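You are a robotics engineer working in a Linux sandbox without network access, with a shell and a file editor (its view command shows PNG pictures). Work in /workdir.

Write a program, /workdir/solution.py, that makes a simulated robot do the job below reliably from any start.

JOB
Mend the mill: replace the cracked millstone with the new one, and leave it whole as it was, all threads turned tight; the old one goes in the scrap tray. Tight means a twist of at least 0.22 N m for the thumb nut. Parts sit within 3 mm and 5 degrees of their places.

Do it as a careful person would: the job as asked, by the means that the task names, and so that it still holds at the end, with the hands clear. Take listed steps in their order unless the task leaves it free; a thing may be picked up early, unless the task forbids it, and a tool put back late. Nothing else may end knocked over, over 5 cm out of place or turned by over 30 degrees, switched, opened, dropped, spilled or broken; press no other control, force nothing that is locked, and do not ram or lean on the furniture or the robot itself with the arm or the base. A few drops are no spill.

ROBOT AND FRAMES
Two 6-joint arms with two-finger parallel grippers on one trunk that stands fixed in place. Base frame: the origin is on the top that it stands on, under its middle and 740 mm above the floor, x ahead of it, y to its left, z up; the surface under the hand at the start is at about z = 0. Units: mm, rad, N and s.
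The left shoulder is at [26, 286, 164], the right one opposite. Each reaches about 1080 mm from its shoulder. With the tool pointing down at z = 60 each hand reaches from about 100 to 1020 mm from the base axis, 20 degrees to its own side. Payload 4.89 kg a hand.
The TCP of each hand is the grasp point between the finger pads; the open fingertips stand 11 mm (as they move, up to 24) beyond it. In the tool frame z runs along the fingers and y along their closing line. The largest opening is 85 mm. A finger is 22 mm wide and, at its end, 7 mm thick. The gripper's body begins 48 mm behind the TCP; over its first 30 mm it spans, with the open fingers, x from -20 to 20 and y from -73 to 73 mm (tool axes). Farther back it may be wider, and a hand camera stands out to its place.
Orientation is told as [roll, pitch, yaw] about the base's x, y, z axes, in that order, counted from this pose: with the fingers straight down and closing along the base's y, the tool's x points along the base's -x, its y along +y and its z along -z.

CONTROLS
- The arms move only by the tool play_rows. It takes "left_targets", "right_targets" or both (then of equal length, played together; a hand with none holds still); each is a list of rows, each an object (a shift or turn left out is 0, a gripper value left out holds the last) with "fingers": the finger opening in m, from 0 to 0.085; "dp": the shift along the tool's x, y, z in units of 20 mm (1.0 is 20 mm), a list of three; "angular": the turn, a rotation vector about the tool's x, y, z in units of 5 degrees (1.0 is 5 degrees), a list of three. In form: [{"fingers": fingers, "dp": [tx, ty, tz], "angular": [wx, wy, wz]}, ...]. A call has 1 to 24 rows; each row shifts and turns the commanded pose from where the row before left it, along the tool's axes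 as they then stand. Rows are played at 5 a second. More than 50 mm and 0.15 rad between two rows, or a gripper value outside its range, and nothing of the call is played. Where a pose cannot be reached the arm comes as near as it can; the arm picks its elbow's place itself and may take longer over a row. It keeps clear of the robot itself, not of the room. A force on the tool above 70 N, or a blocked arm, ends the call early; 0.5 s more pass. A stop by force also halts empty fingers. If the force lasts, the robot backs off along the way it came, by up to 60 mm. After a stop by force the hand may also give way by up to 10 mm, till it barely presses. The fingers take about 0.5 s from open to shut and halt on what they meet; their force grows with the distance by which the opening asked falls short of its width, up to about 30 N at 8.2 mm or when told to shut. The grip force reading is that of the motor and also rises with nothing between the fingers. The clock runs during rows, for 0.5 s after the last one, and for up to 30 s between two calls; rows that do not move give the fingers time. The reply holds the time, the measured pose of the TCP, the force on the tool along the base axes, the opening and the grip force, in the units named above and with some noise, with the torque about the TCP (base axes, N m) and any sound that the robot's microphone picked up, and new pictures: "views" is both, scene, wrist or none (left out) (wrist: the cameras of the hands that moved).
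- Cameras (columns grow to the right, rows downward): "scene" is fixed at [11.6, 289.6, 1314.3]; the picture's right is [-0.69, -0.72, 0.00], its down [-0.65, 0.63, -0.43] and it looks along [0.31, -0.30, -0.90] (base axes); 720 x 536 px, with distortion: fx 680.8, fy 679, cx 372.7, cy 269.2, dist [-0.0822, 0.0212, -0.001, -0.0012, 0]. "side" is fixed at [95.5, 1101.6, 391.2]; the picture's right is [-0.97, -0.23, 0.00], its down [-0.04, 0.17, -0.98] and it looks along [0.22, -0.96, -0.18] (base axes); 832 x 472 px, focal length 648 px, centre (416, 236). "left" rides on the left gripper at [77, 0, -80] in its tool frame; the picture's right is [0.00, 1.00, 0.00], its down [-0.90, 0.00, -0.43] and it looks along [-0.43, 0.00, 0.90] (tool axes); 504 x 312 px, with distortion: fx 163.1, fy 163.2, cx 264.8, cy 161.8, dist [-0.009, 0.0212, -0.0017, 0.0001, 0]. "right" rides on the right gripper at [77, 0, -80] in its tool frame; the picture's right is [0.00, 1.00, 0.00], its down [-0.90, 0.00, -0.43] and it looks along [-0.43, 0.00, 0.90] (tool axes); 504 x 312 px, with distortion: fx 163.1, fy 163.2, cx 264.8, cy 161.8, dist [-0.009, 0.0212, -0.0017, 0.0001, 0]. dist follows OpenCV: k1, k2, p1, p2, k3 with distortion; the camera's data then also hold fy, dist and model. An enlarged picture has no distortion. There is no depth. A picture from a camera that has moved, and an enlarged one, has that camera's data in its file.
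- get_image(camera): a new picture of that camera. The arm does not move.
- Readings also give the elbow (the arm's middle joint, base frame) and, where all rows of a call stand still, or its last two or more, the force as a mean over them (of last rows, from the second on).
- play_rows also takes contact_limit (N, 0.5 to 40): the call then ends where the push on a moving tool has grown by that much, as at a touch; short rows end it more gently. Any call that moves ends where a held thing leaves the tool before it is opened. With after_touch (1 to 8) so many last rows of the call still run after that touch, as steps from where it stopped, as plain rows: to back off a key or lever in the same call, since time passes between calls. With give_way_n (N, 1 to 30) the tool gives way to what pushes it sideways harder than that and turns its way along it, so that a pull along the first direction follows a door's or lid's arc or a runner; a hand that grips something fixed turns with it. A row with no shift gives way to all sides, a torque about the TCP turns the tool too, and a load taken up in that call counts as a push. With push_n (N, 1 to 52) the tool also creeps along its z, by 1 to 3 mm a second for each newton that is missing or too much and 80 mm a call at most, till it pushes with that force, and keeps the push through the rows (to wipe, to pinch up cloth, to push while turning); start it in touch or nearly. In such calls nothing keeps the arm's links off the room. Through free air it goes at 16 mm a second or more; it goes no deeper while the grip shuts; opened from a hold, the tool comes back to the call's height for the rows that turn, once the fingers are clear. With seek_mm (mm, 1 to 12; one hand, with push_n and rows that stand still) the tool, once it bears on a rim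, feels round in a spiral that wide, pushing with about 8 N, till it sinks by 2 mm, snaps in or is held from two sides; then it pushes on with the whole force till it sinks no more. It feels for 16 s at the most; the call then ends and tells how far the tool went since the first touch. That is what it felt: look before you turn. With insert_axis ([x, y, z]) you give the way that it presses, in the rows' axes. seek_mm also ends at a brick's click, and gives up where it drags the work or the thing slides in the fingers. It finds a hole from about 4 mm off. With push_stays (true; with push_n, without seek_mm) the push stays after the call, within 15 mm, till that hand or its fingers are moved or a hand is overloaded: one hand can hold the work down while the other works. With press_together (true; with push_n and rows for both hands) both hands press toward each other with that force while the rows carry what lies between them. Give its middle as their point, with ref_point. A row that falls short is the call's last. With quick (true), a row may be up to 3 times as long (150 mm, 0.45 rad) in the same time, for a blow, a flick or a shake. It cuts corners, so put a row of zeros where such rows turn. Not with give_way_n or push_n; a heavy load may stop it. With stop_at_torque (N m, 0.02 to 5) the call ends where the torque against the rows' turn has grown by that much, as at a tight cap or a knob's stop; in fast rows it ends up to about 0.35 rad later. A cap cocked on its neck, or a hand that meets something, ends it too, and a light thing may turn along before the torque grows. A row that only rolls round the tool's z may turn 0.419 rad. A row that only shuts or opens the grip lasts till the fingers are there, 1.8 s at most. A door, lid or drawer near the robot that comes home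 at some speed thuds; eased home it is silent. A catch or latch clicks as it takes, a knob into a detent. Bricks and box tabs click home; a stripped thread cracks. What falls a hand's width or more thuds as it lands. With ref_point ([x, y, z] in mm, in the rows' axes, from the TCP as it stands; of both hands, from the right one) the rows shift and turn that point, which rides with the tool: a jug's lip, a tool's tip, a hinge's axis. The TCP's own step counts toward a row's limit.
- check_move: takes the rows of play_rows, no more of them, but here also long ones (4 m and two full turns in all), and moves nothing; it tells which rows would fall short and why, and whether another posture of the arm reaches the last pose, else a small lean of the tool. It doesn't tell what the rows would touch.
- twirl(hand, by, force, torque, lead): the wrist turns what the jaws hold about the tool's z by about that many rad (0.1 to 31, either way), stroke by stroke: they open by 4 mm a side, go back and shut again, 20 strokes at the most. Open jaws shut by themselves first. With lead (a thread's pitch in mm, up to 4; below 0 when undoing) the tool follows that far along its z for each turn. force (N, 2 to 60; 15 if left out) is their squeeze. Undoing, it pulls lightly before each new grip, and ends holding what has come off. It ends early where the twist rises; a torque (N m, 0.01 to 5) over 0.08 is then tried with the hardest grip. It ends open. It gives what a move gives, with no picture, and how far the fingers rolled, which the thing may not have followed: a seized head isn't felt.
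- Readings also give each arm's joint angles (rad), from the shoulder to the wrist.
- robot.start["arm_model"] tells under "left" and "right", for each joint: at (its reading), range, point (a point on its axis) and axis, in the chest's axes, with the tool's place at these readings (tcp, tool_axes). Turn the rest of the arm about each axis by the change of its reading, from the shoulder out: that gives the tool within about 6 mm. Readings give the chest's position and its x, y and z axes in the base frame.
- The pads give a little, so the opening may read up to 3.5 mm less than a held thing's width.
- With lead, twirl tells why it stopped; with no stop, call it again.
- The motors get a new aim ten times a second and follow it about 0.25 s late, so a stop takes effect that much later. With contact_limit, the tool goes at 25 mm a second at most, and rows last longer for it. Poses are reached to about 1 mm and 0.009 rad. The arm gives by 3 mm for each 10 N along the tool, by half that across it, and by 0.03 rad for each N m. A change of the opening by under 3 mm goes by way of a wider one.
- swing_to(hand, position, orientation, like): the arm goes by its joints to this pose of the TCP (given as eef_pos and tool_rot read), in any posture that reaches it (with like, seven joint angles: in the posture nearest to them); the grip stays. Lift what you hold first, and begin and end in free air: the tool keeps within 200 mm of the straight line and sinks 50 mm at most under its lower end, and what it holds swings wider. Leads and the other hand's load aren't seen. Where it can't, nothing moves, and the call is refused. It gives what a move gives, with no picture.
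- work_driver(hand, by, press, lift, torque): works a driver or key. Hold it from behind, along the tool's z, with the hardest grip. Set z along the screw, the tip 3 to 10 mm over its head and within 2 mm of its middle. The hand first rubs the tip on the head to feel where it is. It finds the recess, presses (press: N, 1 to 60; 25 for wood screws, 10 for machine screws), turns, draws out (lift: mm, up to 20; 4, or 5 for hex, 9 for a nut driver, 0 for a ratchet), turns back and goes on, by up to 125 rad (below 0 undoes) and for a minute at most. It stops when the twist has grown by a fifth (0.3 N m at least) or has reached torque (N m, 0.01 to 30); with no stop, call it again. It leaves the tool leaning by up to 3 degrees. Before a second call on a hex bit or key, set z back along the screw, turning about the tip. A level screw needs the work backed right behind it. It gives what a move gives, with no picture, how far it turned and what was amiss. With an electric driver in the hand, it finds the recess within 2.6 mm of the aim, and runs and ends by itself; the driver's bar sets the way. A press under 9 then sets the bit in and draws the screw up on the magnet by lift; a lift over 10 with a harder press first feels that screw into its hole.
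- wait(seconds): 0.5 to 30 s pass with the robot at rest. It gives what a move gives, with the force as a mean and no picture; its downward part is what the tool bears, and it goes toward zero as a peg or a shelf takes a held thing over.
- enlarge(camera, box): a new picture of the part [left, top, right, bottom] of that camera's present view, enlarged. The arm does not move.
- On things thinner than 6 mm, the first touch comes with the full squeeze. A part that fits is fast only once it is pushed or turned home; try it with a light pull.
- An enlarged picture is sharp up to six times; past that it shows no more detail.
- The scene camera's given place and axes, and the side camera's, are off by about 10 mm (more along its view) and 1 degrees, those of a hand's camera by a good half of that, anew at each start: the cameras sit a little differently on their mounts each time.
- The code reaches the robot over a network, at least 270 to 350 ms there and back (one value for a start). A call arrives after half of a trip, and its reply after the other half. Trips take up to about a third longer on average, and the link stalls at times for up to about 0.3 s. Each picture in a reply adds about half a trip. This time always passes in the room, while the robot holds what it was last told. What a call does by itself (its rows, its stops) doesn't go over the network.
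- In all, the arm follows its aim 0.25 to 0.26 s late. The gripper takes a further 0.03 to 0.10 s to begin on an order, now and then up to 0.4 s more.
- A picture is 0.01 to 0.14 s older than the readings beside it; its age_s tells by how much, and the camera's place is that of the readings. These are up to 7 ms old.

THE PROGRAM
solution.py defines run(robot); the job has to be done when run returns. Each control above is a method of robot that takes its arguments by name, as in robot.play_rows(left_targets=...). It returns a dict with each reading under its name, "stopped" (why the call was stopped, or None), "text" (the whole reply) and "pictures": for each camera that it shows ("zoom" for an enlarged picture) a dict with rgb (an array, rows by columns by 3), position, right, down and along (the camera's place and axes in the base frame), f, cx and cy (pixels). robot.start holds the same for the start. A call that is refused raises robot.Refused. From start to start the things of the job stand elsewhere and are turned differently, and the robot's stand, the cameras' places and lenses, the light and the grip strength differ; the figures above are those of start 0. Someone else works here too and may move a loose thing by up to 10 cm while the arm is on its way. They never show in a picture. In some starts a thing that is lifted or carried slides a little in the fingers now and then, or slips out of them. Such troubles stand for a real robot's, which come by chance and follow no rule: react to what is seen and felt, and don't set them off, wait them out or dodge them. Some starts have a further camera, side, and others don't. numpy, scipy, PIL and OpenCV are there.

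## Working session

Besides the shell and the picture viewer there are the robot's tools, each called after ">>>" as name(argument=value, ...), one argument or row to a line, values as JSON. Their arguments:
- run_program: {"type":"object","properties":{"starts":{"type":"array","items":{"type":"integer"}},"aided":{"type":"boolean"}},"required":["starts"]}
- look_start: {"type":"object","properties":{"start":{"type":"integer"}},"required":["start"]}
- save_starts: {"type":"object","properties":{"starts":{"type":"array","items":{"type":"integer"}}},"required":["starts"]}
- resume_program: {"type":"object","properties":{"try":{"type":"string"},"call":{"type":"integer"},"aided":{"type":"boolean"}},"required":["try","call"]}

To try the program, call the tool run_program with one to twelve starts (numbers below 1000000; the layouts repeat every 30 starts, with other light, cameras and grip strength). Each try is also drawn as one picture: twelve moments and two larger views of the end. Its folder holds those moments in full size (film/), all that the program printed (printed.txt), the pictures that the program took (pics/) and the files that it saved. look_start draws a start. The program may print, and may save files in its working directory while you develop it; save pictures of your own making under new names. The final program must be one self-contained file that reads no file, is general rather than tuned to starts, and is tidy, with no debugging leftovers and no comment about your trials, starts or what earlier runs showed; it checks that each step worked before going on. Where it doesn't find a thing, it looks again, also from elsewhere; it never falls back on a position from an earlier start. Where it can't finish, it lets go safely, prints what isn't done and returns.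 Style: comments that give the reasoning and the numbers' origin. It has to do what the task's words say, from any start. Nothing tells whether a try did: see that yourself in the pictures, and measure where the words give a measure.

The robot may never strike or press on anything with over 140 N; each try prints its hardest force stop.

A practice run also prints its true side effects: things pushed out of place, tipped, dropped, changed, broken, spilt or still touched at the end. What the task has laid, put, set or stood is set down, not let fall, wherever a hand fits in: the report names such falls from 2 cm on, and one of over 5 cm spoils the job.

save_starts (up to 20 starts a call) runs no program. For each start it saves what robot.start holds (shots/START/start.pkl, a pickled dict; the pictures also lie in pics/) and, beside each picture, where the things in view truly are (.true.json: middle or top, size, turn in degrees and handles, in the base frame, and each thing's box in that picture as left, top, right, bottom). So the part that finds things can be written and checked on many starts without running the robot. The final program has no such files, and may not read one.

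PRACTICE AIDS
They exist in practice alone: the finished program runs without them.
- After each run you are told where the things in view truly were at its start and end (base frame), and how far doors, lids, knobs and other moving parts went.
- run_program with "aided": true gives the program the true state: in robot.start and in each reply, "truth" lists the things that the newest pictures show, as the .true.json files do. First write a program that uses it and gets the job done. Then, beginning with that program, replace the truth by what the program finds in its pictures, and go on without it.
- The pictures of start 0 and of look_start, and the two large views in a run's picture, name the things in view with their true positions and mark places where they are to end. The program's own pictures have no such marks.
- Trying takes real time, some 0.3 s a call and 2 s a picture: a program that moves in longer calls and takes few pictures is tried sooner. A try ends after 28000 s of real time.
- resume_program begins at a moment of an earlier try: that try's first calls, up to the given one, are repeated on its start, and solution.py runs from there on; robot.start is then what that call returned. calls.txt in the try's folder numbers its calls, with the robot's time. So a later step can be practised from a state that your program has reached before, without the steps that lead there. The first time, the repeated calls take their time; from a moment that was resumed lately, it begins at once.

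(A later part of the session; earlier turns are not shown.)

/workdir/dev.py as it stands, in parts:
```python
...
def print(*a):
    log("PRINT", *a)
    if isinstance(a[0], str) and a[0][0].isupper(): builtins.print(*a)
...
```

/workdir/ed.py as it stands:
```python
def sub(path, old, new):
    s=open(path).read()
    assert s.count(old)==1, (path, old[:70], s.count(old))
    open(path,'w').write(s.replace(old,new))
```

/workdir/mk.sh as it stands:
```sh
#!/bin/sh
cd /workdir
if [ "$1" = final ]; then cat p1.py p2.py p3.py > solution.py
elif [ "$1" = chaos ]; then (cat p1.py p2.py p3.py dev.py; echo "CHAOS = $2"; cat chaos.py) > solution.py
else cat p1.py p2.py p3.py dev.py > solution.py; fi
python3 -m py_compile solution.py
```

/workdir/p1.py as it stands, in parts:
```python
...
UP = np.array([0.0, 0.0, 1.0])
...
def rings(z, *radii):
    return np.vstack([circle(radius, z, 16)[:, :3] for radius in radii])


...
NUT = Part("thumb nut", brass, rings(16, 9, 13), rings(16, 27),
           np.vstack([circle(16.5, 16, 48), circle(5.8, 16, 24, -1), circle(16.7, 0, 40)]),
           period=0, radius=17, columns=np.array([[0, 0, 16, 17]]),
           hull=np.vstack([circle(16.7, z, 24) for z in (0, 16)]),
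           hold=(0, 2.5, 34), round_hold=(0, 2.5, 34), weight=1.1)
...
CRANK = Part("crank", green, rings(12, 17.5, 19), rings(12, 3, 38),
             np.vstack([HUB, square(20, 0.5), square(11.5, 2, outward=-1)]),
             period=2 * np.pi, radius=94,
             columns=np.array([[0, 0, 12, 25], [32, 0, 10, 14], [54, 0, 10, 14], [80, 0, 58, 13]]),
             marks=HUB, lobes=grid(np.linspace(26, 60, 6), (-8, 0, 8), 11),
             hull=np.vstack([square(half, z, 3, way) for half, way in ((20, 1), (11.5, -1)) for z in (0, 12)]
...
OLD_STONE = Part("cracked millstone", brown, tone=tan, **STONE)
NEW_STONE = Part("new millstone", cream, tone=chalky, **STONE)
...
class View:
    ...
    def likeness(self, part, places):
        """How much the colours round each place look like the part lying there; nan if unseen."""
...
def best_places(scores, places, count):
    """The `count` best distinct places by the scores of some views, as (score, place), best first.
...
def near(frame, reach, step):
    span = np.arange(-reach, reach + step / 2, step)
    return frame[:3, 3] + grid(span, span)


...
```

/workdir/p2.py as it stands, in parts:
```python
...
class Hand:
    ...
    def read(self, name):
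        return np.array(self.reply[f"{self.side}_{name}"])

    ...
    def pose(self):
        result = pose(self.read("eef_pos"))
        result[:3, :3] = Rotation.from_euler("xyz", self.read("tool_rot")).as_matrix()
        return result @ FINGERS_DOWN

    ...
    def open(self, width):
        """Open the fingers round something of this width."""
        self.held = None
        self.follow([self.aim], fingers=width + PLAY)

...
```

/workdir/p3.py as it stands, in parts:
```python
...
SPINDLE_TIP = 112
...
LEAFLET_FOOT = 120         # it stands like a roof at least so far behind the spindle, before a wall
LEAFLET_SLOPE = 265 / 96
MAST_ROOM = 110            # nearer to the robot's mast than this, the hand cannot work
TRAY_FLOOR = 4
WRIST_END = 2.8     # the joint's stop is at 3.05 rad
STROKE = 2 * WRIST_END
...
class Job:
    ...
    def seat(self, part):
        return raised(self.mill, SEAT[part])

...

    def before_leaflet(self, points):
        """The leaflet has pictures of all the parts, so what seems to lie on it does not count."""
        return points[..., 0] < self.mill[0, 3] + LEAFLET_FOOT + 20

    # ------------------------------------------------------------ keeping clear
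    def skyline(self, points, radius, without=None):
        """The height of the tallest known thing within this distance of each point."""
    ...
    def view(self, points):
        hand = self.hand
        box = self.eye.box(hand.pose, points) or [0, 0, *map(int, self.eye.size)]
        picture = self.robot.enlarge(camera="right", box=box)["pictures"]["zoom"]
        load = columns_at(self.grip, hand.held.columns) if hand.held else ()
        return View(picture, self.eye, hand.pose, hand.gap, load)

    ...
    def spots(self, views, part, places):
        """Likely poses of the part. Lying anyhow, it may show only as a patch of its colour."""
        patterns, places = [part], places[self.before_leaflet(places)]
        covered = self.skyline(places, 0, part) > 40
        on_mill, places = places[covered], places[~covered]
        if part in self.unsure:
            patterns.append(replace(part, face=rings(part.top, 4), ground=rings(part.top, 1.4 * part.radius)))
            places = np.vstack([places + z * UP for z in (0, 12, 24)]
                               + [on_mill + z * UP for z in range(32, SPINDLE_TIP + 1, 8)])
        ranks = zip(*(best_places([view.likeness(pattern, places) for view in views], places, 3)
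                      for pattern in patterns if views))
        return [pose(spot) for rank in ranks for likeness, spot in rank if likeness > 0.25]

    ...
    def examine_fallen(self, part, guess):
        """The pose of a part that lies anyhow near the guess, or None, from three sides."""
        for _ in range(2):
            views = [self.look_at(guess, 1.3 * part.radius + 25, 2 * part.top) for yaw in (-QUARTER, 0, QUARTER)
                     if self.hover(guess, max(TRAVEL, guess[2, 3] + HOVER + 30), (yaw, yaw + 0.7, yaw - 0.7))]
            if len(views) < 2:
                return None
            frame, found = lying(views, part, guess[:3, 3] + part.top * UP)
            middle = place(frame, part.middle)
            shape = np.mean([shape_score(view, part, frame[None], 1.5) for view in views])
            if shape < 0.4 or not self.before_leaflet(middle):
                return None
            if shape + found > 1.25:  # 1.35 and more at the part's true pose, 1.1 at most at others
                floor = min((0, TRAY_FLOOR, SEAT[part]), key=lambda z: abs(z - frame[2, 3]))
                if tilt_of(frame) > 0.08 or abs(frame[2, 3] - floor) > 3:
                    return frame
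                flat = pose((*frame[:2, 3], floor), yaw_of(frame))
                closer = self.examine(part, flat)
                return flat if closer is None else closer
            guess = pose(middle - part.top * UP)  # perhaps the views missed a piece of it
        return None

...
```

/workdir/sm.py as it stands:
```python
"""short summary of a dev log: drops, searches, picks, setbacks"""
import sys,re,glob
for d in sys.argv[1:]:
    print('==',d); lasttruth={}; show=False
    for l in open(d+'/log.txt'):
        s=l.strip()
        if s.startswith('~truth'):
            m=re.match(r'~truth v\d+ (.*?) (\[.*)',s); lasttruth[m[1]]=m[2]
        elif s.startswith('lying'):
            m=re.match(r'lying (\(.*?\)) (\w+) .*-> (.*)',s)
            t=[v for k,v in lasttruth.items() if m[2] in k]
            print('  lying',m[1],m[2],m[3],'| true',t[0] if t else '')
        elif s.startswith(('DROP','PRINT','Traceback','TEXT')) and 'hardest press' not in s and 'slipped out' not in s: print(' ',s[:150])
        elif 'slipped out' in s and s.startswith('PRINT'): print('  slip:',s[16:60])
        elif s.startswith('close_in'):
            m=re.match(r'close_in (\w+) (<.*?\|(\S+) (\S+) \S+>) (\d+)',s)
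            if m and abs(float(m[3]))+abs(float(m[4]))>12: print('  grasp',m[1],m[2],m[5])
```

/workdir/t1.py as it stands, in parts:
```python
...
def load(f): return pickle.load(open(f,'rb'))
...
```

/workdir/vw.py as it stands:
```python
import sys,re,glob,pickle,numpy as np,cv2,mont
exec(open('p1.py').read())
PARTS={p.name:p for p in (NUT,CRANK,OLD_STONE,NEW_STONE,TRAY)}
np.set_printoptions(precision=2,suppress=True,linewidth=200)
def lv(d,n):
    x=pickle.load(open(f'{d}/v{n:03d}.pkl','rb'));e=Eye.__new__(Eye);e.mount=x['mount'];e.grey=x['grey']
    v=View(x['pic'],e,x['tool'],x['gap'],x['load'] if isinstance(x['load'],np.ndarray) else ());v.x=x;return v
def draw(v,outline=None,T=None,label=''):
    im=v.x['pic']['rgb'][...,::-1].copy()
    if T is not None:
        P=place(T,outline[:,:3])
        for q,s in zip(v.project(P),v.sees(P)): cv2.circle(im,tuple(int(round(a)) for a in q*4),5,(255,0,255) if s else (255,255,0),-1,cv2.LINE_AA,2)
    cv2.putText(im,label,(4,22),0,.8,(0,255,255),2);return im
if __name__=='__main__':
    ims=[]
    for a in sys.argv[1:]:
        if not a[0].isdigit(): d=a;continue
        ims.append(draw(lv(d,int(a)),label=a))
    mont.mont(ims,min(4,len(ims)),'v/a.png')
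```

```bash
cd /workdir && grep -n "DROP" runs/031_start45/log.txt; awk '/DROP/{f=1} f' runs/031_start45/log.txt | cut -c1-190 | head -90
```

```text
54: DROP on rim [207.03 153.17  52.03] hub toward 102.0
 DROP on rim [207.03 153.17  52.03] hub toward 102.0
 locate new  [t111 <196.0 202.9 194.4|0.1 0.3 -78.0> F[-0. -1. -0.] g53.3]
   ~truth v11 new millstone [206.0, 172.0, 51.0] -167.0 90 [-10.0, 112.0]
   unreachable <41.0 -30.8 195.0|0.0 0.0 -90.0>
   unreachable <41.0 -30.8 195.0|0.0 0.0 0.0>
   unreachable <41.0 -30.8 195.0|0.0 0.0 40.1>
   unreachable <41.0 -30.8 195.0|0.0 0.0 90.0>
   unreachable <41.0 -30.8 195.0|0.0 0.0 130.1>
   unreachable <41.0 -30.8 195.0|0.0 0.0 49.9>
   lying (v13 v14) new [ 41.03 -30.83  50.  ] -> (<1.1 -86.0 48.9|y-90 t101> 0.70 0.47)
   unreachable <-9.2 -78.6 195.0|0.0 0.0 0.0>
   unreachable <-9.2 -78.6 195.0|0.0 0.0 40.1>
   unreachable <-9.2 -78.6 195.0|0.0 0.0 -40.1>
   unreachable <-9.2 -78.6 195.0|0.0 0.0 90.0>
   unreachable <-9.2 -78.6 195.0|0.0 0.0 130.1>
   unreachable <-9.2 -78.6 195.0|0.0 0.0 49.9>
   lying (v16 v17 v18) new [395.03  53.17 138.  ] -> (<412.2 28.0 136.3|y4 t26> 0.37 0.34)
   unreachable <107.0 365.2 195.0|0.0 0.0 -90.0>
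   unreachable <107.0 365.2 195.0|0.0 0.0 -49.9>
   unreachable <107.0 365.2 195.0|0.0 0.0 -130.1>
   unreachable <107.0 365.2 195.0|0.0 0.0 0.0>
   unreachable <107.0 365.2 195.0|0.0 0.0 40.1>
   unreachable <107.0 365.2 195.0|0.0 0.0 -40.1>
   unreachable <107.0 365.2 195.0|0.0 0.0 90.0>
   unreachable <107.0 365.2 195.0|0.0 0.0 130.1>
   unreachable <107.0 365.2 195.0|0.0 0.0 49.9>
   lying (v19 v20 v21) new [ 77.03 293.17  38.  ] -> (<33.2 299.1 71.1|y-43 t76> 0.25 0.33)
   lying (v22 v23 v24) new [323.03  17.17 122.  ] -> (<311.9 17.0 127.3|y175 t37> 0.40 0.37)
   lying (v25 v26 v27) new [365.03 -36.83 122.  ] -> (<343.2 -21.8 144.1|7.4 -0.9 86.2> 0.43 0.40)
   lying (v28 v29 v30) new [341.53 -21.47 131.24] -> (<335.7 -16.6 150.5|5.2 3.4 -1.4> 0.39 0.43)
   look_out (<230.0 -150.0 400.0|0.0 0.0 0.0> <230.0 100.0 400.0|0.0 0.0 0.0>)  [t247 <342.3 -26.3 239.8|0.0 -0.2 89.0> F[-0.  0. -1.] g85.3]
   lying (v33 v34 v35) new [505.  50. 106.] -> (<557.9 27.9 60.3|y-144 t40> 0.35 0.57)
   unreachable <25.0 -540.0 195.0|0.0 0.0 -90.0>
   unreachable <25.0 -540.0 195.0|0.0 0.0 -49.9>
   unreachable <25.0 -540.0 195.0|0.0 0.0 -130.1>
   unreachable <25.0 -540.0 195.0|0.0 0.0 0.0>
   unreachable <25.0 -540.0 195.0|0.0 0.0 40.1>
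   unreachable <25.0 -540.0 195.0|0.0 0.0 -40.1>
   unreachable <25.0 -540.0 195.0|0.0 0.0 90.0>
   unreachable <25.0 -540.0 195.0|0.0 0.0 130.1>
   unreachable <25.0 -540.0 195.0|0.0 0.0 49.9>
   unreachable <110.0 375.0 195.0|0.0 0.0 -90.0>
   unreachable <110.0 375.0 195.0|0.0 0.0 -49.9>
   unreachable <110.0 375.0 195.0|0.0 0.0 -130.1>
   unreachable <110.0 375.0 195.0|0.0 0.0 0.0>
   unreachable <110.0 375.0 195.0|0.0 0.0 40.1>
   unreachable <110.0 375.0 195.0|0.0 0.0 -40.1>
   unreachable <110.0 375.0 195.0|0.0 0.0 90.0>
   unreachable <110.0 375.0 195.0|0.0 0.0 130.1>
   unreachable <110.0 375.0 195.0|0.0 0.0 49.9>
   unreachable <25.0 -500.0 195.0|0.0 0.0 -90.0>
   unreachable <25.0 -500.0 195.0|0.0 0.0 -49.9>
   unreachable <25.0 -500.0 195.0|0.0 0.0 -130.1>
   unreachable <25.0 -500.0 195.0|0.0 0.0 0.0>
   unreachable <25.0 -500.0 195.0|0.0 0.0 40.1>
   unreachable <25.0 -500.0 195.0|0.0 0.0 -40.1>
   unreachable <25.0 -500.0 195.0|0.0 0.0 90.0>
   unreachable <25.0 -500.0 195.0|0.0 0.0 130.1>
   unreachable <25.0 -500.0 195.0|0.0 0.0 49.9>
   unreachable <5.0 -480.0 195.0|0.0 0.0 -90.0>
   unreachable <5.0 -480.0 195.0|0.0 0.0 -49.9>
   unreachable <5.0 -480.0 195.0|0.0 0.0 -130.1>
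   unreachable <5.0 -480.0 195.0|0.0 0.0 0.0>
   unreachable <5.0 -480.0 195.0|0.0 0.0 40.1>
   unreachable <5.0 -480.0 195.0|0.0 0.0 -40.1>
   unreachable <5.0 -480.0 195.0|0.0 0.0 90.0>
   unreachable <5.0 -480.0 195.0|0.0 0.0 130.1>
   unreachable <5.0 -480.0 195.0|0.0 0.0 49.9>
   unreachable <5.0 -325.0 195.0|0.0 0.0 -90.0>
   unreachable <5.0 -325.0 195.0|0.0 0.0 -49.9>
   unreachable <5.0 -325.0 195.0|0.0 0.0 -130.1>
   unreachable <5.0 -325.0 195.0|0.0 0.0 0.0>
   unreachable <5.0 -325.0 195.0|0.0 0.0 40.1>
   unreachable <5.0 -325.0 195.0|0.0 0.0 -40.1>
   unreachable <5.0 -325.0 195.0|0.0 0.0 90.0>
   unreachable <5.0 -325.0 195.0|0.0 0.0 130.1>
   unreachable <5.0 -325.0 195.0|0.0 0.0 49.9>
   look_out (<200.0 0.0 380.0|0.0 0.0 90.0> <380.0 -300.0 400.0|0.0 0.0 -45.8> <380.0 200.0 400.0|0.0 0.0 45.8>)  [t284 <505.9 43.8 272.4|0.0 -0.2 88.9> F[0. 0. 0.] g85.3]
   unreachable <20.0 385.0 195.0|0.0 0.0 -90.0>
   unreachable <20.0 385.0 195.0|0.0 0.0 -49.9>
   unreachable <20.0 385.0 195.0|0.0 0.0 -130.1>
   unreachable <20.0 385.0 195.0|0.0 0.0 0.0>
   unreachable <20.0 385.0 195.0|0.0 0.0 40.1>
   unreachable <20.0 385.0 195.0|0.0 0.0 -40.1>
   unreachable <20.0 385.0 195.0|0.0 0.0 90.0>
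   unreachable <20.0 385.0 195.0|0.0 0.0 130.1>
   unreachable <20.0 385.0 195.0|0.0 0.0 49.9>
   unreachable <55.0 -325.0 195.0|0.0 0.0 -90.0>
   unreachable <55.0 -325.0 195.0|0.0 0.0 -49.9>
   unreachable <55.0 -325.0 195.0|0.0 0.0 -130.1>
```

```bash
cd /workdir && python3 vw.py runs/031_start45 11 12 31 32 && python3 - <<'E'
import pickle,numpy as np
s=pickle.load(open('shots/0/start.pkl','rb'))
for side in ('left','right'):
    print(side, np.round(s['arm_model'][side]['point'],0).tolist())
E
```

```text
left [[60.0, 420.0, 0.0], [26.0, 286.0, 0.0], [26.0, 286.0, 0.0], [93.0, 404.0, 424.0], [473.0, 307.0, 415.0], [441.0, 184.0, 415.0], [538.0, 159.0, 315.0]]
right [[60.0, -420.0, 0.0], [84.0, -284.0, 0.0], [84.0, -284.0, 0.0], [86.0, -417.0, 424.0], [472.0, -484.0, 407.0], [494.0, -359.0, 407.0], [592.0, -377.0, 307.0]]
```

View /workdir/v/a.png

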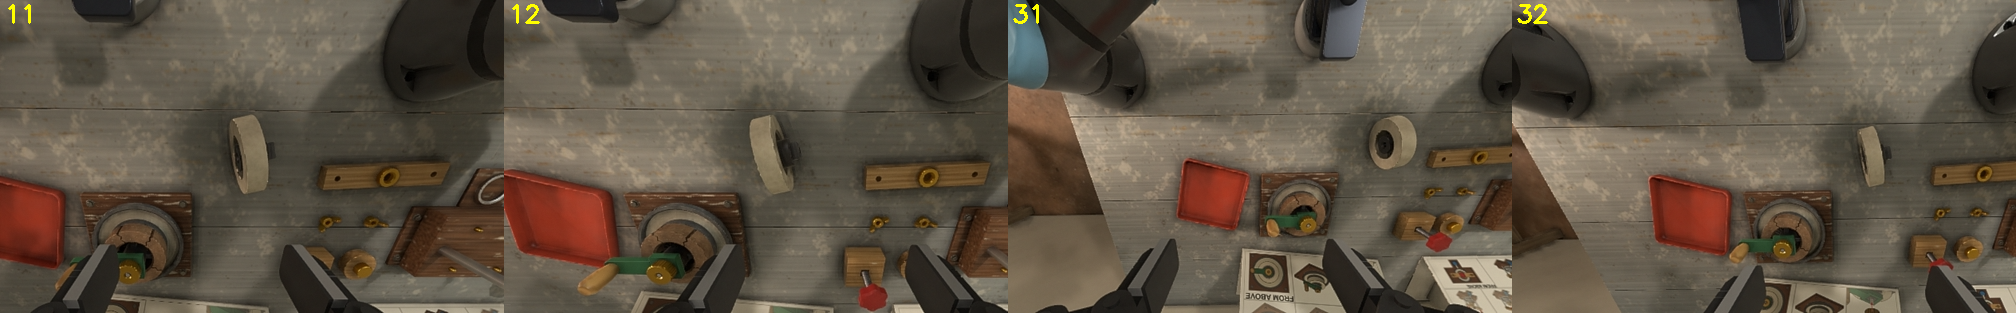

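```bash
cd /workdir && cp p1.py p2.py p3.py bak/ && cat > t18.py <<'E'
from vw import *
exec(open('p2.py').read()); exec(open('p3.py').read())
d='runs/031_start45'
for ns in ((11,12),(31,32)):
    views=[lv(d,n) for n in ns]
    part=NEW_STONE
    places=near(pose((207,153,0)),220,6)
    places=places[(places[:,0]<400)&(np.linalg.norm(places[:,:2],axis=1)>110)&(np.linalg.norm(places[:,:2]-(60,420),axis=1)>200)]
    for zs in ((0,12,24),(0,12,24,48,72)):
        P=np.vstack([places+z*UP for z in zs])
        for name,pat in (('own',part),('patch',replace(part, face=rings(part.top, 4), ground=rings(part.top, 1.4 * part.radius)))):
            print(ns,zs,name,[(round(float(s),2),p.round().tolist()) for s,p in best_places([v.likeness(pat,P) for v in views],P,4)])
E
python3 t18.py
```

```text
(11, 12) (0, 12, 24) own [(0.25, [299.0, 65.0, 12.0]), (0.23, [383.0, -55.0, 0.0]), (0.22, [395.0, 71.0, 24.0]), (0.2, [323.0, 323.0, 0.0])]
(11, 12) (0, 12, 24) patch [(0.58, [323.0, 29.0, 12.0]), (0.47, [335.0, -61.0, 12.0]), (0.41, [311.0, -19.0, 12.0]), (0.38, [245.0, 53.0, 0.0])]
(11, 12) (0, 12, 24, 48, 72) own [(0.3, [383.0, 71.0, 48.0]), (0.26, [335.0, 11.0, 72.0]), (0.25, [299.0, 65.0, 12.0]), (0.23, [383.0, -55.0, 0.0])]
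(11, 12) (0, 12, 24, 48, 72) patch [(0.58, [323.0, 29.0, 12.0]), (0.53, [311.0, 353.0, 72.0]), (0.47, [335.0, -61.0, 12.0]), (0.43, [347.0, 371.0, 72.0])]
(31, 32) (0, 12, 24) own [(0.21, [215.0, 137.0, 24.0]), (0.2, [323.0, 65.0, 12.0]), (0.2, [353.0, -1.0, 24.0]), (0.17, [323.0, 317.0, 0.0])]
(31, 32) (0, 12, 24) patch [(0.44, [335.0, 35.0, 0.0]), (0.37, [317.0, -31.0, 0.0]), (0.35, [311.0, 5.0, 24.0]), (0.34, [251.0, 29.0, 0.0])]
(31, 32) (0, 12, 24, 48, 72) own [(0.25, [215.0, 125.0, 48.0]), (0.24, [347.0, -13.0, 48.0]), (0.2, [323.0, 65.0, 12.0]), (0.2, [395.0, 65.0, 72.0])]
(31, 32) (0, 12, 24, 48, 72) patch [(0.44, [335.0, 35.0, 0.0]), (0.39, [197.0, 167.0, 48.0]), (0.37, [317.0, -31.0, 0.0]), (0.35, [311.0, 5.0, 24.0])]
```

```bash
cd /workdir && grep -v unreachable runs/031_start45/log.txt | awk '/DROP/{f=1} f' | cut -c1-200 | sed -n 12,50p; python3 - <<'E'
import json,glob
rows=[]
for s in range(30):
    fs=glob.glob(f'shots/{s}/pics/*scene.true.json')
    if not fs: continue
    t=json.load(open(fs[0]))
    t=t if isinstance(t,list) else t.get('things',t)
    d={x['name']:x.get('centre') for x in t}
    rows.append((s,d.get('new millstone'),d.get('scrap tray'),d.get('thumb nut')))
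for r in rows: print(r)
E
```

```text
   look_out (<200.0 0.0 380.0|0.0 0.0 90.0> <380.0 -300.0 400.0|0.0 0.0 -45.8> <380.0 200.0 400.0|0.0 0.0 45.8>)  [t284 <505.9 43.8 272.4|0.0 -0.2 88.9> F[0. 0. 0.] g85.3]
   !! locate Setback('the new millstone is nowhere to be seen') t324 <382.0 194.5 398.9|0.2 -0.1 44.5> F[-0. -1.  0.] g85.3
 PRINT Could not recover: the new millstone is nowhere to be seen.
 recover the new millstone is nowhere to be seen  [t324 <382.0 194.5 398.9|0.2 -0.1 44.5> F[-0. -1.  0.] g85.3]
 locate new  [t361 <384.4 193.9 424.0|0.2 -0.1 44.5> F[ 0. -1.  1.] g85.3]
   lying (v41 v42 v43) new [407.03   5.17  90.  ] -> (<433.2 0.6 103.3|25.1 31.7 -47.4> 0.34 0.35)
   lying (v44 v45) new [35.03 -6.83 26.  ] -> (<85.5 41.7 62.9|y-20 t89> 0.19 0.49)
   lying (v46 v47 v48) new [81.22 29.39 63.03] -> (<98.6 -9.2 95.0|y-86 t86> 0.20 0.41)
   lying (v49 v50 v51) new [395.03  53.17 138.  ] -> (<439.0 28.8 182.8|-59.4 -49.5 -65.8> 0.38 0.33)
   lying (v52 v53 v54) new [419.03  65.17  38.  ] -> (<318.7 69.7 41.3|47.9 4.7 -87.0> 0.35 0.36)
   lying (v55 v56 v57) new [ 77.03 293.17  38.  ] -> (<35.2 295.7 77.7|y136 t76> 0.22 0.35)
   look_out (<230.0 -150.0 400.0|0.0 0.0 0.0> <230.0 100.0 400.0|0.0 0.0 0.0>)  [t490 <83.7 295.4 194.7|0.1 -0.1 88.8> F[-0. -0. -1.] g85.3]
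   lying (v60 v61 v62) new [505.  55. 114.] -> (<559.9 14.1 58.6|y-34 t46> 0.33 0.63)
   look_out (<200.0 0.0 380.0|0.0 0.0 90.0> <380.0 -300.0 400.0|0.0 0.0 -45.8> <380.0 200.0 400.0|0.0 0.0 45.8>)  [t527 <506.6 47.8 272.2|0.1 0.1 88.7> F[ 1.  0. -0.] g85.3]
   !! locate Setback('the new millstone is nowhere to be seen') t568 <385.1 194.6 399.5|-0.2 0.3 44.6> F[-1. -0.  0.] g85.3
 PRINT Could not recover: the new millstone is nowhere to be seen.
 recover the new millstone is nowhere to be seen  [t568 <385.1 194.6 399.5|-0.2 0.3 44.6> F[-1. -0.  0.] g85.3]
 locate new  [t606 <384.6 195.0 423.8|0.0 0.2 44.4> F[ 0.  0. -0.] g85.3]
   lying (v68 v69) new [ 35.03 -18.83  26.  ] -> (<80.6 -0.6 51.4|y56 t27> 0.17 0.42)
   lying (v70 v71 v72) new [75.06 -2.98 62.93] -> (<96.9 -9.3 93.5|y89 t86> 0.27 0.44)
   lying (v73 v74 v75) new [401.03   5.17  98.  ] -> (<415.9 -7.3 121.3|y129 t25> 0.34 0.35)
   TEXT right hand out of reach, approached as far as the arm can: row 11 (row 11: the arm would meet the other arm; short by 5.0 mm and 0.0 rad)
   !! locate Setback('the arm cannot reach that far') t678 <119.0 363.4 192.7|-0.1 -0.1 128.2> F[-0.  1.  0.] g85.3
 PRINT Could not recover: the arm cannot reach that far.
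 recover the arm cannot reach that far  [t678 <119.0 363.4 192.7|-0.1 -0.1 128.2> F[-0.  1.  0.] g85.3]
   TEXT right hand out of reach, approached as far as the arm can: row 3 (row 3: the arm would meet the other arm; short by 6.0 mm and 0.0 rad)
 locate new  [t682 <118.6 363.4 213.8|-0.1 -0.1 128.2> F[0. 0. 0.] g85.3]
   look_out (<230.0 -150.0 400.0|0.0 0.0 0.0> <230.0 100.0 400.0|0.0 0.0 0.0>)  [t682 <118.6 363.4 213.8|-0.1 -0.1 128.2> F[0. 0. 0.] g85.3]
   look_out (<200.0 0.0 380.0|0.0 0.0 90.0> <380.0 -300.0 400.0|0.0 0.0 -45.8> <380.0 200.0 400.0|0.0 0.0 45.8>)  [t682 <118.6 363.4 213.8|-0.1 -0.1 128.2> F[0. 0. 0.] g85.3]
   !! locate Setback('the new millstone is nowhere to be seen') t682 <118.6 363.4 213.8|-0.1 -0.1 128.2> F[0. 0. 0.] g85.3
 PRINT Could not recover: the new millstone is nowhere to be seen.
 recover the new millstone is nowhere to be seen  [t682 <118.6 363.4 213.8|-0.1 -0.1 128.2> F[0. 0. 0.] g85.3]
   TEXT right hand out of reach, approached as far as the arm can: row 1 (row 1: the arm would meet the other arm; short by 8.0 mm and 0.0 rad)
 locate new  [t688 <118.7 363.5 213.8|-0.1 -0.1 128.2> F[ 1. -0. -0.] g85.3]
   look_out (<230.0 -150.0 400.0|0.0 0.0 0.0> <230.0 100.0 400.0|0.0 0.0 0.0>)  [t688 <118.7 363.5 213.8|-0.1 -0.1 128.2> F[ 1. -0. -0.] g85.3]
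   look_out (<200.0 0.0 380.0|0.0 0.0 90.0> <380.0 -300.0 400.0|0.0 0.0 -45.8> <380.0 200.0 400.0|0.0 0.0 45.8>)  [t688 <118.7 363.5 213.8|-0.1 -0.1 128.2> F[ 1. -0. -0.] g85.3]
   !! locate Setback('the new millstone is nowhere to be seen') t688 <118.7 363.5 213.8|-0.1 -0.1 128.2> F[ 1. -0. -0.] g85.3
 PRINT Could not recover: the new millstone is nowhere to be seen.
 recover the new millstone is nowhere to be seen  [t688 <118.7 363.5 213.8|-0.1 -0.1 128.2> F[ 1. -0. -0.] g85.3]
(0, [324.0, 174.0, 25.0], [350.0, -218.0, 13.0], [371.0, -10.0, 104.0])
(1, [344.0, 228.0, 25.0], [197.0, -182.0, 13.0], [270.0, 40.0, 104.0])
(2, [209.0, 157.0, 25.0], [358.0, -251.0, 13.0], [371.0, -10.0, 104.0])
(3, [118.0, 240.0, 25.0], [310.0, -210.0, 13.0], [320.0, 40.0, 104.0])
(4, [215.0, 246.0, 25.0], [324.0, -225.0, 13.0], [320.0, 40.0, 104.0])
(5, [238.0, 88.0, 25.0], None, [321.0, -60.0, 104.0])
(6, [61.0, 163.0, 25.0], [369.0, -196.0, 13.0], [270.0, 40.0, 104.0])
(7, [132.0, 42.0, 25.0], [296.0, -242.0, 13.0], [370.0, -10.0, 104.0])
(8, [375.0, 190.0, 25.0], [280.0, -245.0, 13.0], [320.0, -10.0, 104.0])
(9, [317.0, 220.0, 25.0], [342.0, -199.0, 13.0], [370.0, 40.0, 104.0])
(10, [373.0, 198.0, 25.0], [285.0, -242.0, 13.0], [370.0, -10.0, 104.0])
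(11, [47.0, 158.0, 25.0], [315.0, -187.0, 13.0], [320.0, 40.0, 104.0])
(12, [204.0, 174.0, 25.0], [325.0, -233.0, 13.0], [320.0, -10.0, 104.0])
(13, [296.0, 207.0, 25.0], [393.0, -273.0, 13.0], [370.0, -10.0, 104.0])
(14, [388.0, 225.0, 25.0], None, [320.0, 40.0, 104.0])
(15, [365.0, 211.0, 25.0], [336.0, -229.0, 13.0], [370.0, -10.0, 104.0])
(16, [311.0, 227.0, 25.0], None, [370.0, -10.0, 104.0])
(17, [112.0, -130.0, 25.0], [327.0, -413.0, 13.0], [371.0, -210.0, 104.0])
(18, [147.0, -3.0, 25.0], [279.0, -186.0, 13.0], [320.0, 40.0, 104.0])
(19, [90.0, 156.0, 25.0], None, [320.0, 40.0, 104.0])
(20, [254.0, 197.0, 25.0], [314.0, -169.0, 13.0], [320.0, 40.0, 104.0])
(21, [190.0, 244.0, 25.0], None, [320.0, 40.0, 104.0])
(22, [322.0, 240.0, 25.0], [253.0, -212.0, 13.0], [320.0, 40.0, 104.0])
(23, [166.0, 51.0, 25.0], [309.0, -237.0, 13.0], [371.0, -10.0, 104.0])
(24, [226.0, 180.0, 25.0], [342.0, -230.0, 13.0], [370.0, -10.0, 104.0])
(25, [94.0, -179.0, 25.0], [387.0, -473.0, 13.0], [371.0, -210.0, 104.0])
(26, [282.0, 200.0, 25.0], [291.0, -239.0, 13.0], [370.0, -10.0, 104.0])
(27, [218.0, 220.0, 25.0], [221.0, -177.0, 13.0], [320.0, 40.0, 104.0])
(28, [396.0, 183.0, 25.0], [377.0, -249.0, 13.0], [370.0, -10.0, 104.0])
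(29, [385.0, 213.0, 25.0], [282.0, -202.0, 13.0], [320.0, 40.0, 104.0])
```

```bash
cd /workdir && python3 - <<'E'
from ed import sub
sub('p3.py','''    def before_leaflet(self, points):
        """The leaflet has pictures of all the parts, so what seems to lie on it does not count."""
        return points[..., 0] < self.mill[0, 3] + LEAFLET_FOOT + 20
''','''    def in_field(self, points):
        """Which points the hand can work at. The leaflet has pictures of all the parts, and the
        robot is as grey as a stone, so what seems to lie on either does not count."""
        inside = points[..., 0] < self.mill[0, 3] + LEAFLET_FOOT + 20
        for middle, radius in ((0, MAST_ROOM), (self.hand.base, BASE_ROOM), (self.left.base, BASE_ROOM)):
            inside &= np.linalg.norm(points[..., :2] - middle, axis=-1) > radius
        return inside
''')
sub('p3.py','''MAST_ROOM = 110            # nearer to the robot's mast than this, the hand cannot work
''','''MAST_ROOM = 110            # nearer to the robot's mast than this, the hand cannot work
BASE_ROOM = 150            # the same for an arm's base
''')
sub('p3.py','''        patterns, places = [part], places[self.before_leaflet(places)]
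        covered = self.skyline(places, 0, part) > 40
        on_mill, places = places[covered], places[~covered]
        if part in self.unsure:
            patterns.append(replace(part, face=rings(part.top, 4), ground=rings(part.top, 1.4 * part.radius)))
            places = np.vstack([places + z * UP for z in (0, 12, 24)]
                               + [on_mill + z * UP for z in range(32, SPINDLE_TIP + 1, 8)])
        ranks = zip(*(best_places([view.likeness(pattern, places) for view in views], places, 3)
                      for pattern in patterns if views))
''','''        places = places[self.in_field(places)]
        covered = self.skyline(places, 0, part) > 40
        on_mill, on_table = places[covered], places[~covered]
        searches = [(part, on_table)]
        if part in self.unsure:
            patch = replace(part, face=rings(part.top, 4), ground=rings(part.top, 1.4 * part.radius))
            anywhere = np.vstack([on_table + z * UP for z in (0, 12, 24)]
                                 + [on_mill + z * UP for z in range(32, SPINDLE_TIP + 1, 8)])
            searches = [(part, anywhere), (patch, anywhere)]
            if part.stony:  # it may stand on its rim
                searches.append((patch, on_table + 60 * UP))
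        ranks = zip(*(best_places([view.likeness(pattern, where) for view in views], where, 3)
                      for pattern, where in searches if views))
''')
sub('p3.py','not self.before_leaflet(middle)','not self.in_field(middle)')
E
grep -n before_leaflet *.py | grep -v "^solution"; cat > t18.py <<'E'
from vw import *
exec(open('p2.py').read()); exec(open('p3.py').read())
d='runs/031_start45'
class H: 
    held=None
    def __init__(s,b): s.base=np.array(b)
for ns in ((11,12),(31,32)):
    views=[lv(d,n) for n in ns]
    j=Job.__new__(Job); j.mill=views[0].x['mill']; j.hand=H((60,-420)); j.left=H((60,420)); j.seen={p:j.seat(p) for p in (NUT,CRANK,OLD_STONE)}; j.unsure={NEW_STONE}
    print([f[:3,3].round().tolist() for f in j.spots(views,NEW_STONE,near(pose((207,153,0)),220,6))])
    places=near(pose((207,153,0)),220,6); places=places[j.in_field(places)]; places=places[j.skyline(places,0,NEW_STONE)<=40]
    part=NEW_STONE
    patch = replace(part, face=rings(part.top, 4), ground=rings(part.top, 1.4 * part.radius))
    for z in (48,60,72):
        P=places+z*UP
        print(z,[(round(float(s),2),p.round().tolist()) for s,p in best_places([v.likeness(patch,P) for v in views],P,5)])
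E
python3 t18.py
```

```text
[[323.0, 17.0, 96.0], [395.0, 53.0, 112.0], [311.0, 371.0, 60.0], [407.0, 65.0, 24.0], [365.0, -37.0, 96.0], [89.0, 251.0, 60.0], [371.0, 11.0, 56.0], [83.0, 257.0, 24.0], [353.0, 371.0, 60.0]]
48 [(0.52, [323.0, 371.0, 48.0]), (0.5, [83.0, 257.0, 48.0]), (0.37, [305.0, 41.0, 48.0]), (0.37, [209.0, 161.0, 48.0]), (0.36, [221.0, 59.0, 48.0])]
60 [(0.54, [311.0, 371.0, 60.0]), (0.5, [89.0, 251.0, 60.0]), (0.49, [353.0, 371.0, 60.0]), (0.44, [413.0, 107.0, 60.0]), (0.42, [53.0, 269.0, 60.0])]
72 [(0.53, [311.0, 353.0, 72.0]), (0.5, [83.0, 251.0, 72.0]), (0.43, [347.0, 371.0, 72.0]), (0.4, [407.0, 107.0, 72.0]), (0.39, [209.0, 167.0, 72.0])]
[[395.0, 65.0, 56.0], [-7.0, 269.0, 24.0], [17.0, 275.0, 60.0], [251.0, 29.0, 0.0], [203.0, 167.0, 60.0], [425.0, -61.0, 112.0], [185.0, 305.0, 60.0]]
48 [(0.47, [5.0, 275.0, 48.0]), (0.39, [197.0, 167.0, 48.0]), (0.36, [185.0, 317.0, 48.0]), (0.33, [239.0, -55.0, 48.0]), (0.32, [47.0, 257.0, 48.0])]
60 [(0.42, [17.0, 275.0, 60.0]), (0.4, [203.0, 167.0, 60.0]), (0.39, [185.0, 305.0, 60.0]), (0.33, [5.0, 227.0, 60.0]), (0.33, [233.0, -13.0, 60.0])]
72 [(0.48, [35.0, 269.0, 72.0]), (0.37, [203.0, 161.0, 72.0]), (0.34, [233.0, -7.0, 72.0]), (0.33, [11.0, 215.0, 72.0]), (0.33, [233.0, -49.0, 72.0])]
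```

```bash
cd /workdir && ./mk.sh && echo 'OVER=dict(n=2,rim=2,seed=0)' >> solution.py && cat over.py >> solution.py && python3 -m py_compile solution.py
```

```text
(no output)
```

>>> run_program(
  starts=[4,8],
  aided=true,
)

```text
start 4: the program ran to its end; ended at 341 s after 204 calls; force stops 0; side effects: none; picture: runs/032_start4/film.png
truly, at the start (base frame, mm): new millstone middle [215.0, 246.0, 25.0], turned -175.0 degrees; mill crank middle [321.0, 4.0, 113.0], turned -90.0 degrees; thumb nut middle [320.0, 40.0, 104.0], turned -90.0 degrees; cracked millstone middle [320.0, 40.0, 71.0], turned -90.0 degrees; scrap tray top [324.0, -225.0, 4.0], turned -66.0 degrees; press spindle middle [380.0, 365.0, 56.0], turned -90.0 degrees; leaflet middle [575.0, -37.0, 133.0], turned -88.0 degrees; spindle holder middle [380.0, 365.0, 18.0], turned -90.0 degrees; pressing block middle [380.0, 470.0, 18.0], turned -90.0 degrees; leaflet middle [594.0, 660.0, 133.0], turned -90.0 degrees; scrap tray middle [324.0, -225.0, 13.0], turned -66.0 degrees; wing nut middle [286.0, 385.0, 12.0], turned -50.0 degrees; wing nut middle [286.0, 470.0, 12.0], turned -90.0 degrees
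truly, at the end (base frame, mm): new millstone middle [160.0, 147.0, 25.0], turned -170.0 degrees; mill crank middle [321.0, 4.0, 113.0], turned -90.0 degrees; thumb nut middle [320.0, 40.0, 104.0], turned -90.0 degrees; cracked millstone middle [320.0, 40.0, 71.0], turned -90.0 degrees; scrap tray top [324.0, -225.0, 4.0], turned -66.0 degrees; press spindle middle [380.0, 365.0, 56.0], turned -90.0 degrees; wing nut middle [286.0, 385.0, 12.0], turned -50.0 degrees; spindle holder middle [380.0, 365.0, 18.0], turned -90.0 degrees
Could not recover: the new millstone slipped out of the fingers.
Recovered in 136 s.
Recovered in 45 s.
The mill is mended.

start 8: the program ran to its end; ended at 388 s after 224 calls; force stops 0; side effects: none; picture: runs/032_start8/film.png
truly, at the start (base frame, mm): new millstone middle [375.0, 190.0, 25.0], turned 95.0 degrees; mill crank middle [321.0, -46.0, 113.0], turned -90.0 degrees; thumb nut middle [320.0, -10.0, 104.0], turned -90.0 degrees; cracked millstone middle [320.0, -10.0, 71.0], turned -90.0 degrees; scrap tray top [280.0, -245.0, 4.0], turned -101.0 degrees; leaflet middle [572.0, 10.0, 133.0], turned -98.0 degrees; press spindle middle [380.0, 315.0, 56.0], turned -90.0 degrees; spindle holder middle [380.0, 315.0, 18.0], turned -90.0 degrees; scrap tray middle [280.0, -245.0, 13.0], turned -101.0 degrees
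truly, at the end (base frame, mm): new millstone middle [291.0, 166.0, 25.0], turned 180.0 degrees; mill crank middle [321.0, -46.0, 113.0], turned -90.0 degrees; thumb nut middle [320.0, -10.0, 104.0], turned -90.0 degrees; cracked millstone middle [320.0, -10.0, 71.0], turned -90.0 degrees; scrap tray top [280.0, -245.0, 4.0], turned -101.0 degrees; press spindle middle [380.0, 315.0, 56.0], turned -90.0 degrees; spindle holder middle [380.0, 315.0, 18.0], turned -90.0 degrees; wing nut middle [286.0, 335.0, 12.0], turned -50.0 degrees; leaflet middle [572.0, 10.0, 133.0], turned -98.0 degrees; cross beam middle [196.0, 400.0, 14.0], turned -87.0 degrees; wing nut middle [286.0, 420.0, 12.0], turned -90.0 degrees; pressing block middle [380.0, 420.0, 18.0], turned -90.0 degrees
Recovered in 173 s.
Recovered in 46 s.
The mill is mended.
```

```bash
cd /workdir && python3 sm.py runs/032_start4 runs/032_start8 | cut -c1-170
```

```text
== runs/032_start4
  grasp new <139.3 78.6 50.3|0.0 54.4 -69.3> 38
  DROP on rim [111.98 150.84  52.  ] hub toward 111.0
  lying (v13 v14 v15) new (<347.2 96.2 155.0|27.2 -37.2 -87.2> 0.31 0.37) | true [106.0, 176.0, 51.0] -159.0 90 [-10.0, 112.0]
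  lying (v16 v17 v18) new (<114.5 151.1 50.1|y-160 t92> 0.52 0.68) | true [106.0, 176.0, 51.0] -159.0 90 [-10.0, 112.0]
  lying (v19 v20 v21) new (<114.8 153.3 51.3|y-158 t90> 0.66 0.67) | true [106.0, 176.0, 51.0] -159.0 90 [-10.0, 112.0]
  slip: recover: the new millstone slipped out of th
  lying (v23 v24 v25) new (<192.9 159.3 8.2|y41 t10> 0.88 0.75) | true [189.0, 162.0, 33.0] -139.0 10 [-2.0, 68.0]
  PRINT Recovered in 136 s.
  grasp new <153.5 57.3 50.3|0.0 54.4 -93.7> 38
  DROP on rim [158.56 134.36  51.99] hub toward 86.0
  lying (v30 v31 v32) new (<158.4 150.0 -0.5|y-78 t0> 0.90 0.79) | true [158.0, 150.0, 25.0] -170.0 0 [0.0, 50.0]
  PRINT Recovered in 45 s.
  PRINT The mill is mended.
== runs/032_start8
  grasp new <192.5 186.7 50.3|-0.0 54.4 74.3> 38
  DROP on rim [171.54 112.4   52.02] hub toward -106.0
  lying (v13 v14 v15) new (<417.9 -62.3 87.7|y-89 t71> 0.45 0.39) | true [169.0, 94.0, 51.0] 162.0 90 [-10.0, 112.0]
  lying (v16 v17 v18) new (<354.9 -28.2 161.8|y-10 t96> 0.33 0.40) | true [169.0, 94.0, 51.0] 162.0 90 [-10.0, 112.0]
  lying (v19 v20 v21) new (<361.3 -32.4 173.1|y-178 t90> 0.32 0.41) | true [169.0, 94.0, 51.0] 162.0 90 [-10.0, 112.0]
  lying (v22 v23 v24) new (<177.0 117.4 51.6|y-17 t90> 0.67 0.74) | true [169.0, 94.0, 51.0] 162.0 90 [-10.0, 112.0]
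  lying (v27 v28 v29) new (<290.3 164.2 1.2|y-173 t0> 0.91 0.80) | true [290.0, 164.0, 25.0] 100.0 0 [0.0, 50.0]
  PRINT Recovered in 173 s.
  grasp new <168.5 63.6 50.3|0.0 54.4 -98.6> 38
  DROP on rim [180.14 139.91  51.99] hub toward 81.0
  lying (v35 v36 v37) new (<174.7 62.3 0.9|y77 t1> 0.92 0.78) | true [174.0, 62.0, 25.0] 165.0 0 [0.0, 50.0]
  PRINT Recovered in 46 s.
  PRINT The mill is mended.
```

```bash
cd /workdir && ./mk.sh
```

```text
(no output)
```

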